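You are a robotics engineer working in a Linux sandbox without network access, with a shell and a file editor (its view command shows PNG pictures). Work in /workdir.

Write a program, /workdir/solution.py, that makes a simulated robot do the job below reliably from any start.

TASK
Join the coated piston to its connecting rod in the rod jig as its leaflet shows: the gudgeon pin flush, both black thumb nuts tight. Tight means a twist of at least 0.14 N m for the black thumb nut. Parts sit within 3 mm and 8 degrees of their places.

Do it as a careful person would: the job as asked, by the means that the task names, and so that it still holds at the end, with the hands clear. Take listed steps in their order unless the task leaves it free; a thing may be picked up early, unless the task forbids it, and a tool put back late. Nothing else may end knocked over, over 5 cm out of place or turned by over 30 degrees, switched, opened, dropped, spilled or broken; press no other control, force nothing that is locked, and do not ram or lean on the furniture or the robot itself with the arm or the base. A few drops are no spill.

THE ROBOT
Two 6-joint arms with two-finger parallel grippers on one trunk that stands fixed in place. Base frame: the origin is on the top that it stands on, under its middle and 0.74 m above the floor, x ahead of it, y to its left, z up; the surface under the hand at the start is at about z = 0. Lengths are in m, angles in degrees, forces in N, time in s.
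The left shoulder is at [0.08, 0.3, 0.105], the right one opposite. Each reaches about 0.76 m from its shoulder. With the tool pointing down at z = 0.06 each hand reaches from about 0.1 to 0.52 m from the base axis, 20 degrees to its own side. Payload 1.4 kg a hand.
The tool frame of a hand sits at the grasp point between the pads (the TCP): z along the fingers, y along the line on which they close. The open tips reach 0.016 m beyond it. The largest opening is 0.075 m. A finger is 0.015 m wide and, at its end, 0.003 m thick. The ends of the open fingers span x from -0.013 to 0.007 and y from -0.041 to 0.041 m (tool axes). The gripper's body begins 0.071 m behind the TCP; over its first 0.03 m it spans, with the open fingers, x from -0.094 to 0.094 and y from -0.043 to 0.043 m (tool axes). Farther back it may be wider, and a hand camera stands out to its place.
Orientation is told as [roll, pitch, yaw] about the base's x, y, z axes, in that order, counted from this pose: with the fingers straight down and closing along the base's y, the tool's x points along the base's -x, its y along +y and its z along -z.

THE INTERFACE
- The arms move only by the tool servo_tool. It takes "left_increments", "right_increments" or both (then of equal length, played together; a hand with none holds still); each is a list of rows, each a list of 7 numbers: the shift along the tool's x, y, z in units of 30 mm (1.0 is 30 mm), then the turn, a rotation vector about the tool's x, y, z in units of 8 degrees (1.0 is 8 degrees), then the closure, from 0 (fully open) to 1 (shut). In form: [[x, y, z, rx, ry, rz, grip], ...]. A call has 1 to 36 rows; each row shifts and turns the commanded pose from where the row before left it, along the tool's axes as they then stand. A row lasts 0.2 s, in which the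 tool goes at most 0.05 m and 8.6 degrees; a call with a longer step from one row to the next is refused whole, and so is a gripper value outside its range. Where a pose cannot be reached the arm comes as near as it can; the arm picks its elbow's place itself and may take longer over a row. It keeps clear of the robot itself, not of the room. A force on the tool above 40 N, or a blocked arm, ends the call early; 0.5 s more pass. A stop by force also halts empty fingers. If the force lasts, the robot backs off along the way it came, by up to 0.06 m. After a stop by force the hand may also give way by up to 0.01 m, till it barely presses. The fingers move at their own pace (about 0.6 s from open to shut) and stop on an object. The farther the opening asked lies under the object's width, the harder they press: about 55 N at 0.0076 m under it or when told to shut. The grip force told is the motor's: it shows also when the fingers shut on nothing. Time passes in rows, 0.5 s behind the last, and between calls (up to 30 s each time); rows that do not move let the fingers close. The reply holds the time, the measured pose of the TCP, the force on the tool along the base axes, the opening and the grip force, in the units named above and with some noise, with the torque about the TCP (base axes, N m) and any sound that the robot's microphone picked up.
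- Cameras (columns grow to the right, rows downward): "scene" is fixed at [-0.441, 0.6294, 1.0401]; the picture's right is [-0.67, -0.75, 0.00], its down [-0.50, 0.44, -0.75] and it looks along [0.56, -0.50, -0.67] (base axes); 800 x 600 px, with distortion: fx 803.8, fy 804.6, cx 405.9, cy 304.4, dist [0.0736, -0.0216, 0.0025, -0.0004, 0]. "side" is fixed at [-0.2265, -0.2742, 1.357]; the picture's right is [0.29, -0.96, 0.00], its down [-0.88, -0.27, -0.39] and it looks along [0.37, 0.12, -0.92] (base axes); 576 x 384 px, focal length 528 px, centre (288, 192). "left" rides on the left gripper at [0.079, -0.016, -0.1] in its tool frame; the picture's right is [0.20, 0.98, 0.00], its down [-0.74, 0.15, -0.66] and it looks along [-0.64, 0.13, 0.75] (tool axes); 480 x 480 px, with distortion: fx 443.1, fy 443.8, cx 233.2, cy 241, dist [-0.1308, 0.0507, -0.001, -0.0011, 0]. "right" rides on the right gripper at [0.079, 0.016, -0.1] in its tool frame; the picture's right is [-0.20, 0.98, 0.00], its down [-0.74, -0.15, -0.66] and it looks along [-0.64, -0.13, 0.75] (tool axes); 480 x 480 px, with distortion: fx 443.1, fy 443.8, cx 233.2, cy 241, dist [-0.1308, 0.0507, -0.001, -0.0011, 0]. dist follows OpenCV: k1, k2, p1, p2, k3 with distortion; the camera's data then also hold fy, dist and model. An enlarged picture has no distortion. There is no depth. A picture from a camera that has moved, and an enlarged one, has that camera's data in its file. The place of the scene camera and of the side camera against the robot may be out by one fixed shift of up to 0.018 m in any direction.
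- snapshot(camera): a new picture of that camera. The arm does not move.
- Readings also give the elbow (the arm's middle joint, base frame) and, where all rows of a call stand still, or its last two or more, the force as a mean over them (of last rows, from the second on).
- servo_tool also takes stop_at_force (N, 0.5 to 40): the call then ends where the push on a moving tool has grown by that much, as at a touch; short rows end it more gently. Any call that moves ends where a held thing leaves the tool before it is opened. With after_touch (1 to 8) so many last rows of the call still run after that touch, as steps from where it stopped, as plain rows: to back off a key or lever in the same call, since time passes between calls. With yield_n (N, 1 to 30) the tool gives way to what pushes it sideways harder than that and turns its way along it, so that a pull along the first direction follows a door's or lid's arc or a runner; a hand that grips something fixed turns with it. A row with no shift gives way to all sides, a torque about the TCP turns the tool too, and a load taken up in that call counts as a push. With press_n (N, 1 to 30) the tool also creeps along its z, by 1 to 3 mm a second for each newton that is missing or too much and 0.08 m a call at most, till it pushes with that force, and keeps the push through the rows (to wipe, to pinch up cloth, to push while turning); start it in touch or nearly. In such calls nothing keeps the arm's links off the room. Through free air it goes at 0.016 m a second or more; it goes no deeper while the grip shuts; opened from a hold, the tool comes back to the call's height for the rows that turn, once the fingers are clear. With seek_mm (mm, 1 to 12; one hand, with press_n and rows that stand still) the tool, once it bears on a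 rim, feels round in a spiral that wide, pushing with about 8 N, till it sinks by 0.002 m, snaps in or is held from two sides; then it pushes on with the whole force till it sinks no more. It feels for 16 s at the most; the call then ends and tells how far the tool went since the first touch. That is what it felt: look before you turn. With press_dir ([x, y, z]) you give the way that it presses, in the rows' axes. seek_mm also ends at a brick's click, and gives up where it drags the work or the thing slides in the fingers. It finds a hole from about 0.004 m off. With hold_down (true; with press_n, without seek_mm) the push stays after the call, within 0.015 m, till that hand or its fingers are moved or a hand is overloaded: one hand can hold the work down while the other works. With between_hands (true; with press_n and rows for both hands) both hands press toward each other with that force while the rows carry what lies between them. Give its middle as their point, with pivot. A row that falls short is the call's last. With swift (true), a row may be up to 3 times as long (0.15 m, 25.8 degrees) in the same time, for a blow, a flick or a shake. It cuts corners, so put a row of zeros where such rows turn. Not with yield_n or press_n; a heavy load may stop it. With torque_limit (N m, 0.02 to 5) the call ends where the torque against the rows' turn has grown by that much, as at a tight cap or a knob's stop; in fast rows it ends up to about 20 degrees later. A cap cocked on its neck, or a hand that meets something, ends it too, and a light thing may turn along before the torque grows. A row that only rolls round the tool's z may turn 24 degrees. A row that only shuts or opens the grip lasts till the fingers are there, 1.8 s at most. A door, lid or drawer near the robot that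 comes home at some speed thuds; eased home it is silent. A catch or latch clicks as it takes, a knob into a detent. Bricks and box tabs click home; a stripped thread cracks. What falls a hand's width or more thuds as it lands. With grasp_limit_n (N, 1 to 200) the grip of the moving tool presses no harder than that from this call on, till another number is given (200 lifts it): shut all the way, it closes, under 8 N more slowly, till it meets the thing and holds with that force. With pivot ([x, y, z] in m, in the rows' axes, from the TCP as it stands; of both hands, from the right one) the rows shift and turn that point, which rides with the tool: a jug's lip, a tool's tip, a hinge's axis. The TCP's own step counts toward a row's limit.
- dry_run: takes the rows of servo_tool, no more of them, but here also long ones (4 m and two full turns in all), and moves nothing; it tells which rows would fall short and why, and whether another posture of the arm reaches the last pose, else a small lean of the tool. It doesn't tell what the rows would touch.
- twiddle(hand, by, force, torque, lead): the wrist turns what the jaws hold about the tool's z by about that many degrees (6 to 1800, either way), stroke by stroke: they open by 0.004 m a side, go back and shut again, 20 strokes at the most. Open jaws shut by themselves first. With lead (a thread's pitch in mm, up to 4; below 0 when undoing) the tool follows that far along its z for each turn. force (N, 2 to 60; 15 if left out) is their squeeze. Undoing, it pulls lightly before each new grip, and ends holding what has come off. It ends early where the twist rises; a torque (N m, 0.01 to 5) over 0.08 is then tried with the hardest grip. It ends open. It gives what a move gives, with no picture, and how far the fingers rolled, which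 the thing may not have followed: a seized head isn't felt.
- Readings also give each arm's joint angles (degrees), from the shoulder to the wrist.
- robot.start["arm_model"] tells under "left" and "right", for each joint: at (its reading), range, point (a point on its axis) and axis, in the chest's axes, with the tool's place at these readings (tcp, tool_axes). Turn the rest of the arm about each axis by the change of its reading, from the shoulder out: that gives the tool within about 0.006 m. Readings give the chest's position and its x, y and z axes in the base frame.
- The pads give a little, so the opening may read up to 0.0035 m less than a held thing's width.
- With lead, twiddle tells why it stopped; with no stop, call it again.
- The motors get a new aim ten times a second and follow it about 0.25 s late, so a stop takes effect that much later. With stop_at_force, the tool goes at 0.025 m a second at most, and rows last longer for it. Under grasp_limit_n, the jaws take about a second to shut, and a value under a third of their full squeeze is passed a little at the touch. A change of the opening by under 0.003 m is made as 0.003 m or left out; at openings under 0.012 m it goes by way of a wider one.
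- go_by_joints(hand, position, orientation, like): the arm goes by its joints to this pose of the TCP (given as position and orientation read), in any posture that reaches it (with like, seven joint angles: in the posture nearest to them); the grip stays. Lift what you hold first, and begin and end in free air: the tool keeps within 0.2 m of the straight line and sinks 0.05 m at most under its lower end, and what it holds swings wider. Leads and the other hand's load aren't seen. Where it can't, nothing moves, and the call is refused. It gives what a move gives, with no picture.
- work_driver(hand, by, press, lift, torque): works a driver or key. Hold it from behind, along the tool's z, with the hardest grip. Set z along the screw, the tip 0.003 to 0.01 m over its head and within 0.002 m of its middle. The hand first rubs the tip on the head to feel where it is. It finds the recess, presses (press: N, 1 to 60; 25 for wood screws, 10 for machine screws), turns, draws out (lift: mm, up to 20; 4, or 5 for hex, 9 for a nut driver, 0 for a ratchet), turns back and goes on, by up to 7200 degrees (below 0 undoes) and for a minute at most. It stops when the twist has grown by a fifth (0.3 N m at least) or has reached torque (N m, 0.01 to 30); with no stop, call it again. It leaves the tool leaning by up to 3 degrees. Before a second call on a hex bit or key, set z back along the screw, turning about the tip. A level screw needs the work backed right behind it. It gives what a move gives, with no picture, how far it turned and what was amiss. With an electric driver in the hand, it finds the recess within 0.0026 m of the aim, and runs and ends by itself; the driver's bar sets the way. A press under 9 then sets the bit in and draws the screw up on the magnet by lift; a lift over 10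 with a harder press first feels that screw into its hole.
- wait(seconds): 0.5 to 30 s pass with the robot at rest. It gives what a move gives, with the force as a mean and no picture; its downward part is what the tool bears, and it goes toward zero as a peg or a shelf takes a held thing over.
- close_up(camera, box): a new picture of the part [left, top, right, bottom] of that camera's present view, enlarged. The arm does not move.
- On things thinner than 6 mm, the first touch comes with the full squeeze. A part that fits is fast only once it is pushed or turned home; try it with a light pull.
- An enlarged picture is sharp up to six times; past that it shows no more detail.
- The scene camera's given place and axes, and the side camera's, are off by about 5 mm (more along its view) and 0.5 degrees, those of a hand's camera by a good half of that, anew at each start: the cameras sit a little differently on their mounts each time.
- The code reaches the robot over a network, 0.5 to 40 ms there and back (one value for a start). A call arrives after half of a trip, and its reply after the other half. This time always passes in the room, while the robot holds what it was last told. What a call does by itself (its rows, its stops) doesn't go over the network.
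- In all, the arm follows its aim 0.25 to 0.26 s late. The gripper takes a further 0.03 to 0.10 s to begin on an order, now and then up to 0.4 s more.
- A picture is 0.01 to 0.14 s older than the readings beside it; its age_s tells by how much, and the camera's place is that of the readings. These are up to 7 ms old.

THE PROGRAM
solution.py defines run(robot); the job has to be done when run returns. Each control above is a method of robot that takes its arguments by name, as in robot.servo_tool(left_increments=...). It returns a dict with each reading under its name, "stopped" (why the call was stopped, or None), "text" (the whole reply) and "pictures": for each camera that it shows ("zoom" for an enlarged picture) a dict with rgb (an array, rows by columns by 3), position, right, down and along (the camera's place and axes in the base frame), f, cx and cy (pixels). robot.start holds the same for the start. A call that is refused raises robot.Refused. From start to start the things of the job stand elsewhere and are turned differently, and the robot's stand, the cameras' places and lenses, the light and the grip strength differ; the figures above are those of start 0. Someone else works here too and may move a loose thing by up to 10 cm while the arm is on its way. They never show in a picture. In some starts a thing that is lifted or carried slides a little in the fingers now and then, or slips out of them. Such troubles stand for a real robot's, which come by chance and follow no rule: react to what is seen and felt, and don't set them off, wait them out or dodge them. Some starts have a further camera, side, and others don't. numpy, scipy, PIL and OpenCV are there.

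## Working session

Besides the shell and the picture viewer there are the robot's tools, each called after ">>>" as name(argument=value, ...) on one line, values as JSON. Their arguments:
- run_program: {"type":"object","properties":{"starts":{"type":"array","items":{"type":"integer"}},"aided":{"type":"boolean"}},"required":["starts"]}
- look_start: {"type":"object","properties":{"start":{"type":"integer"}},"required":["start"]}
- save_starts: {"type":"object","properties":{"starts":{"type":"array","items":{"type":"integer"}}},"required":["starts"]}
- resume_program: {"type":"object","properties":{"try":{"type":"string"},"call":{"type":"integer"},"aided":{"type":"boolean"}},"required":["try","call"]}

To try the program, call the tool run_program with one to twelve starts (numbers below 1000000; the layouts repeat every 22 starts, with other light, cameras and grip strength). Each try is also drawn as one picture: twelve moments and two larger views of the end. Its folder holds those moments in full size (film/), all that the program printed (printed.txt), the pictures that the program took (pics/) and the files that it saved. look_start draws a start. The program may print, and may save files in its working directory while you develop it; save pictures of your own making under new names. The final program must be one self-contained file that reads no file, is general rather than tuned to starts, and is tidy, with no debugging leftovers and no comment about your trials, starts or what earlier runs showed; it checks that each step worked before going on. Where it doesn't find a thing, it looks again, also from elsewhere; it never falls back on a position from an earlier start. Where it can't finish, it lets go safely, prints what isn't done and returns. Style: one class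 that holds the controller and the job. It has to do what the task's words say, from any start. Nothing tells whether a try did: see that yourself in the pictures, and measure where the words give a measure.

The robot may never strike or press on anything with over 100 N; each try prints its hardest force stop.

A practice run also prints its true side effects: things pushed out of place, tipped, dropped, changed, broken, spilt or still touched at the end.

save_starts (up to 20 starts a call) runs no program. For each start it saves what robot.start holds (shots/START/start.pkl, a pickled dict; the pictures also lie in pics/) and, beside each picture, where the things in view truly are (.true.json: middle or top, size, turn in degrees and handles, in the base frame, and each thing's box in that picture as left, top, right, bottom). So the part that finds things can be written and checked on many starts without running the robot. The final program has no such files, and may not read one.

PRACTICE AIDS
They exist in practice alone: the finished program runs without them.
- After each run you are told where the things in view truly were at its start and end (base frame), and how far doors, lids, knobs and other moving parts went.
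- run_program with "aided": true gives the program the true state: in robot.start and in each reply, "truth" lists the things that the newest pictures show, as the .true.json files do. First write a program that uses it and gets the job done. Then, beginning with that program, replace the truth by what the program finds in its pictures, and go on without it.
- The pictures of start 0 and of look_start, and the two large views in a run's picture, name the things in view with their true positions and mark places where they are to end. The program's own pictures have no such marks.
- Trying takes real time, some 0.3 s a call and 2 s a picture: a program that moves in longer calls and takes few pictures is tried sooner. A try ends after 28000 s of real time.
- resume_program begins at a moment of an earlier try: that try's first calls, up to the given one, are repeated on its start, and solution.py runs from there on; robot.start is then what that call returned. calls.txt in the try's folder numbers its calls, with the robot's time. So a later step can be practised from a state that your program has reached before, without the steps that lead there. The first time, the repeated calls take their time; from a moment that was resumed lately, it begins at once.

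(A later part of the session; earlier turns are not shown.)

View /workdir/view/m.png

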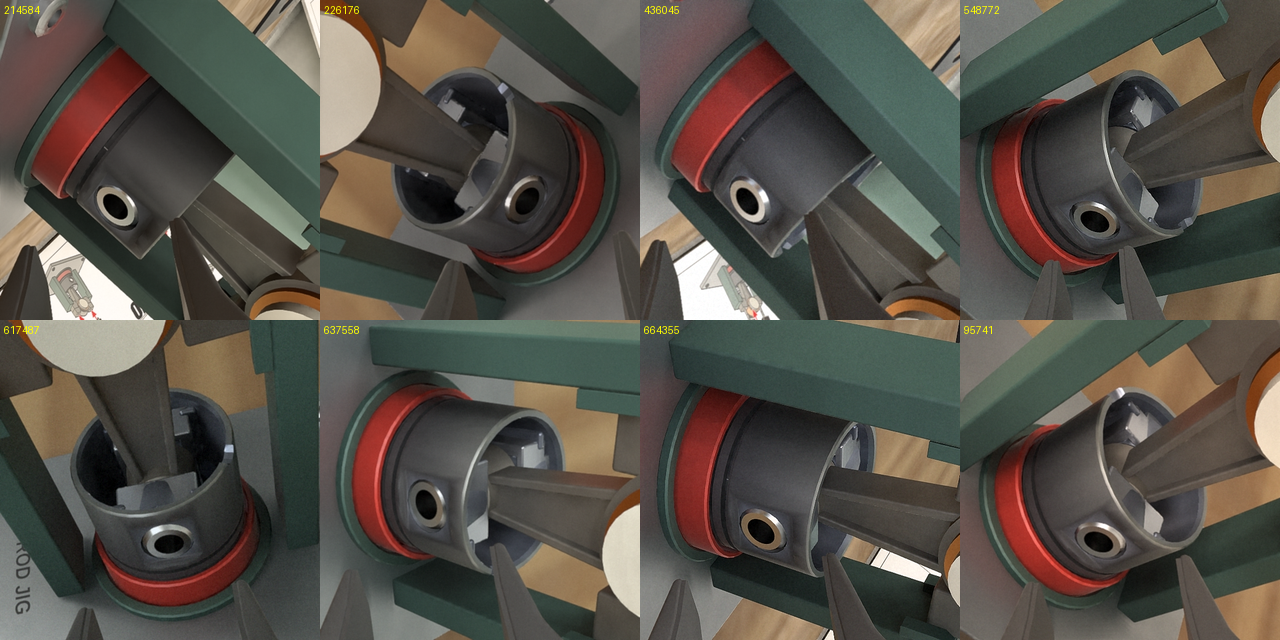

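View /workdir/runs/056_start548772/film.png

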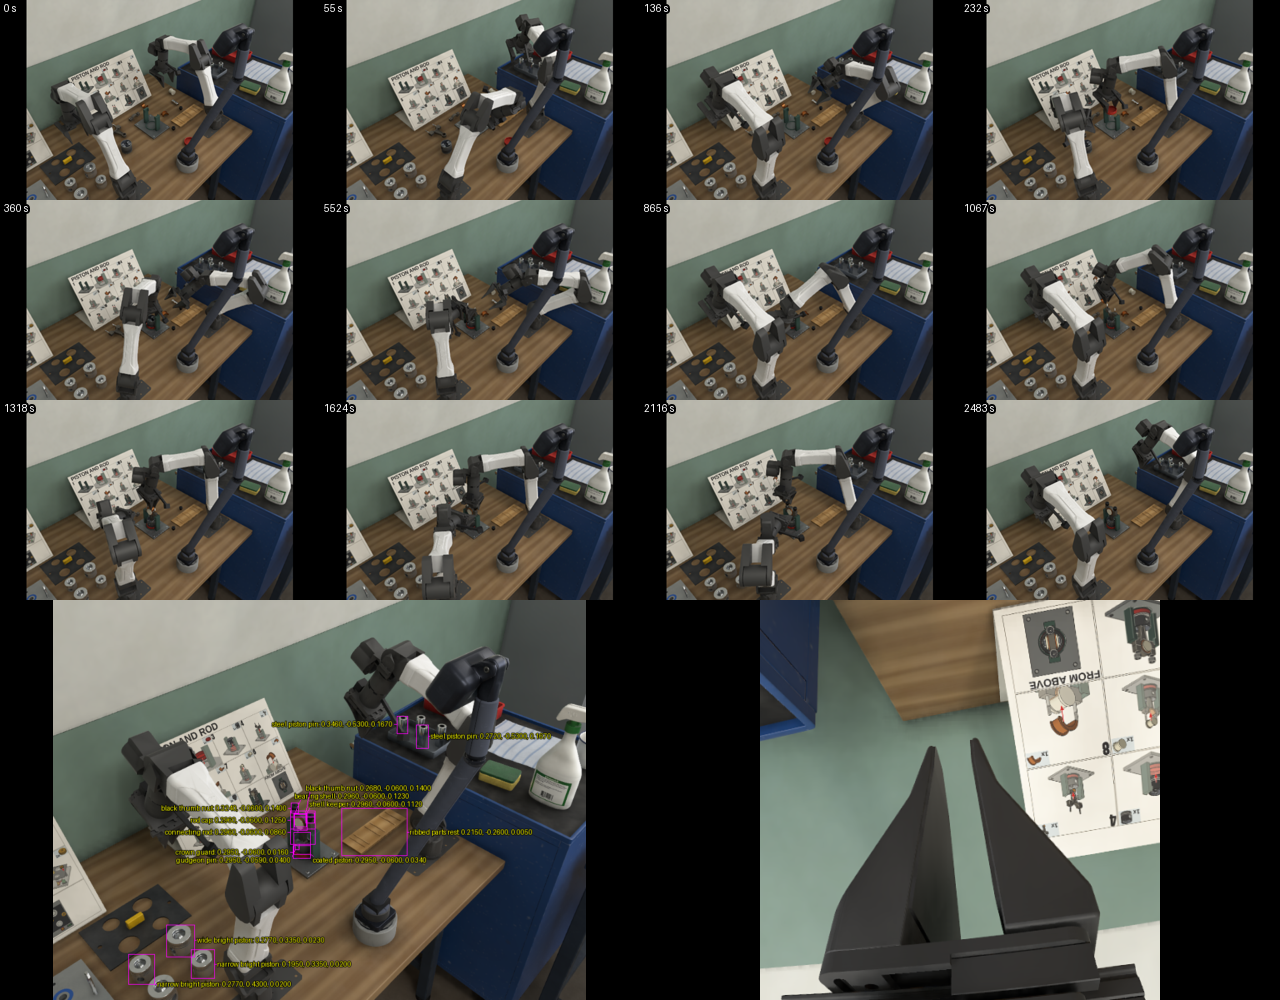

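```bash
cd /workdir && cmp solution.py final_056.py && cmp solution.py runs/056_start664355/solution.py && echo same; ls -d runs/055* runs/054*; cat runs/055*/printed.txt | tail -8; for d in runs/056_*; do echo "== $d"; cat $d/printed.txt | tail -6; done
```

```text
same
runs/054_start123736
runs/054_start127711
runs/054_start164745
runs/054_start225653
runs/054_start243876
runs/054_start254389
runs/054_start452443
runs/054_start456947
runs/054_start708513
runs/054_start80987
runs/054_start877022
runs/054_start914735
runs/055_start123736
In letting go: forced.
In letting go: forced.
In letting go: forced.
abandon from [433.21 -81.91  36.62]
released at [433.61 -81.14   1.95] 0.0637
Not done: cup, piston, rod, gudgeon pin, lower shell, journal, upper shell, cap, near nut, far nut.
cpu 27
== runs/056_start214584
At the gudgeon pin: the pin is not where it was.
At the upper shell: the shell is not where it was.
The piston is on its rod: the pin is flush and both nuts are tight.
== runs/056_start226176
The piston is on its rod: the pin is flush and both nuts are tight.
== runs/056_start436045
The piston is on its rod: the pin is flush and both nuts are tight.
== runs/056_start548772
At the rod: the rod has slid in the fingers.
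The piston is on its rod: the pin is flush and both nuts are tight.
== runs/056_start617487
At the gudgeon pin: the pin is not in the hand.
The piston is on its rod: the pin is flush and both nuts are tight.
== runs/056_start637558
The piston is on its rod: the pin is flush and both nuts are tight.
== runs/056_start664355
At the rod: the rod is not in the hand.
The piston is on its rod: the pin is flush and both nuts are tight.
== runs/056_start95741
At the gudgeon pin: the pin does not lie as it seemed to.
The piston is on its rod: the pin is flush and both nuts are tight.
```

```bash
cd /workdir && head -5 runs/056_start617487/calls.txt | cut -c1-260; grep -n "is not in the hand\|has slid in the fingers\|does not lie as it" solution.py; for d in runs/056_*; do echo "== $d"; grep -icE "thud|left the|slip|fell" $d/calls.txt; grep -iE "thud|left the|slip|fell" $d/calls.txt | cut -c1-200 | head -4; done
```

```text
1 1.6 s go_by_joints
2 4.6 s servo_tool
3 5.3 s go_by_joints
4 8.3 s servo_tool
5 8.3 s snapshot
2035:                raise Trouble('the %s does not lie as it seemed to' % part.kind)
2058:            raise Trouble('the %s is not in the hand' % self.arms[hand].load.kind)
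2061:        """Checks that a part which has slid in the fingers can still be set in."""
2067:                raise Trouble('the %s has slid in the fingers' % arm.load.kind)
== runs/056_start214584
0
== runs/056_start226176
0
== runs/056_start436045
0
== runs/056_start548772
0
== runs/056_start617487
0
== runs/056_start637558
0
== runs/056_start664355
0
== runs/056_start95741
0
```

View /workdir/runs/056_start664355/film.png

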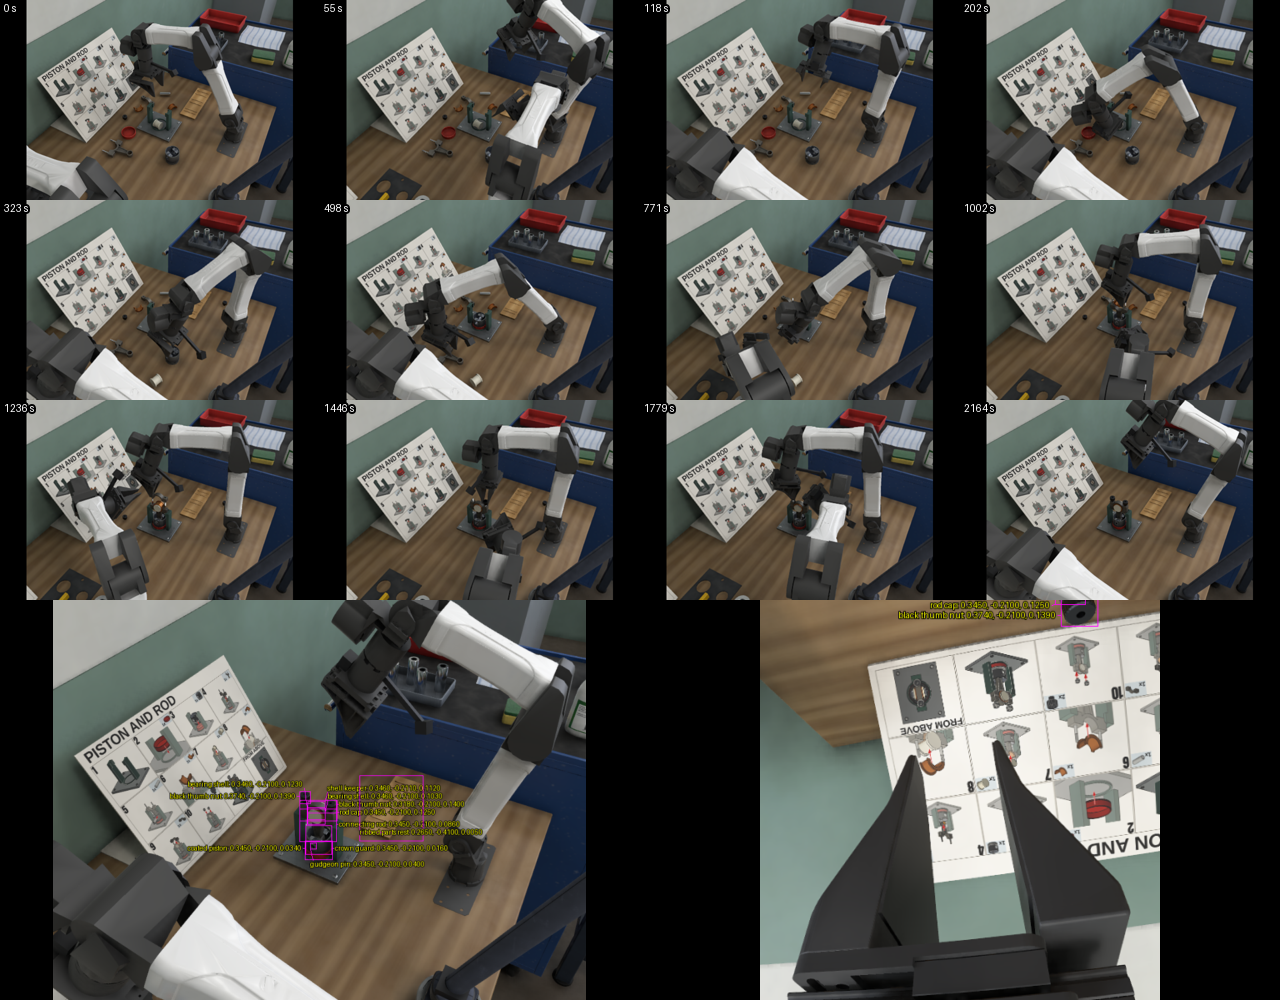

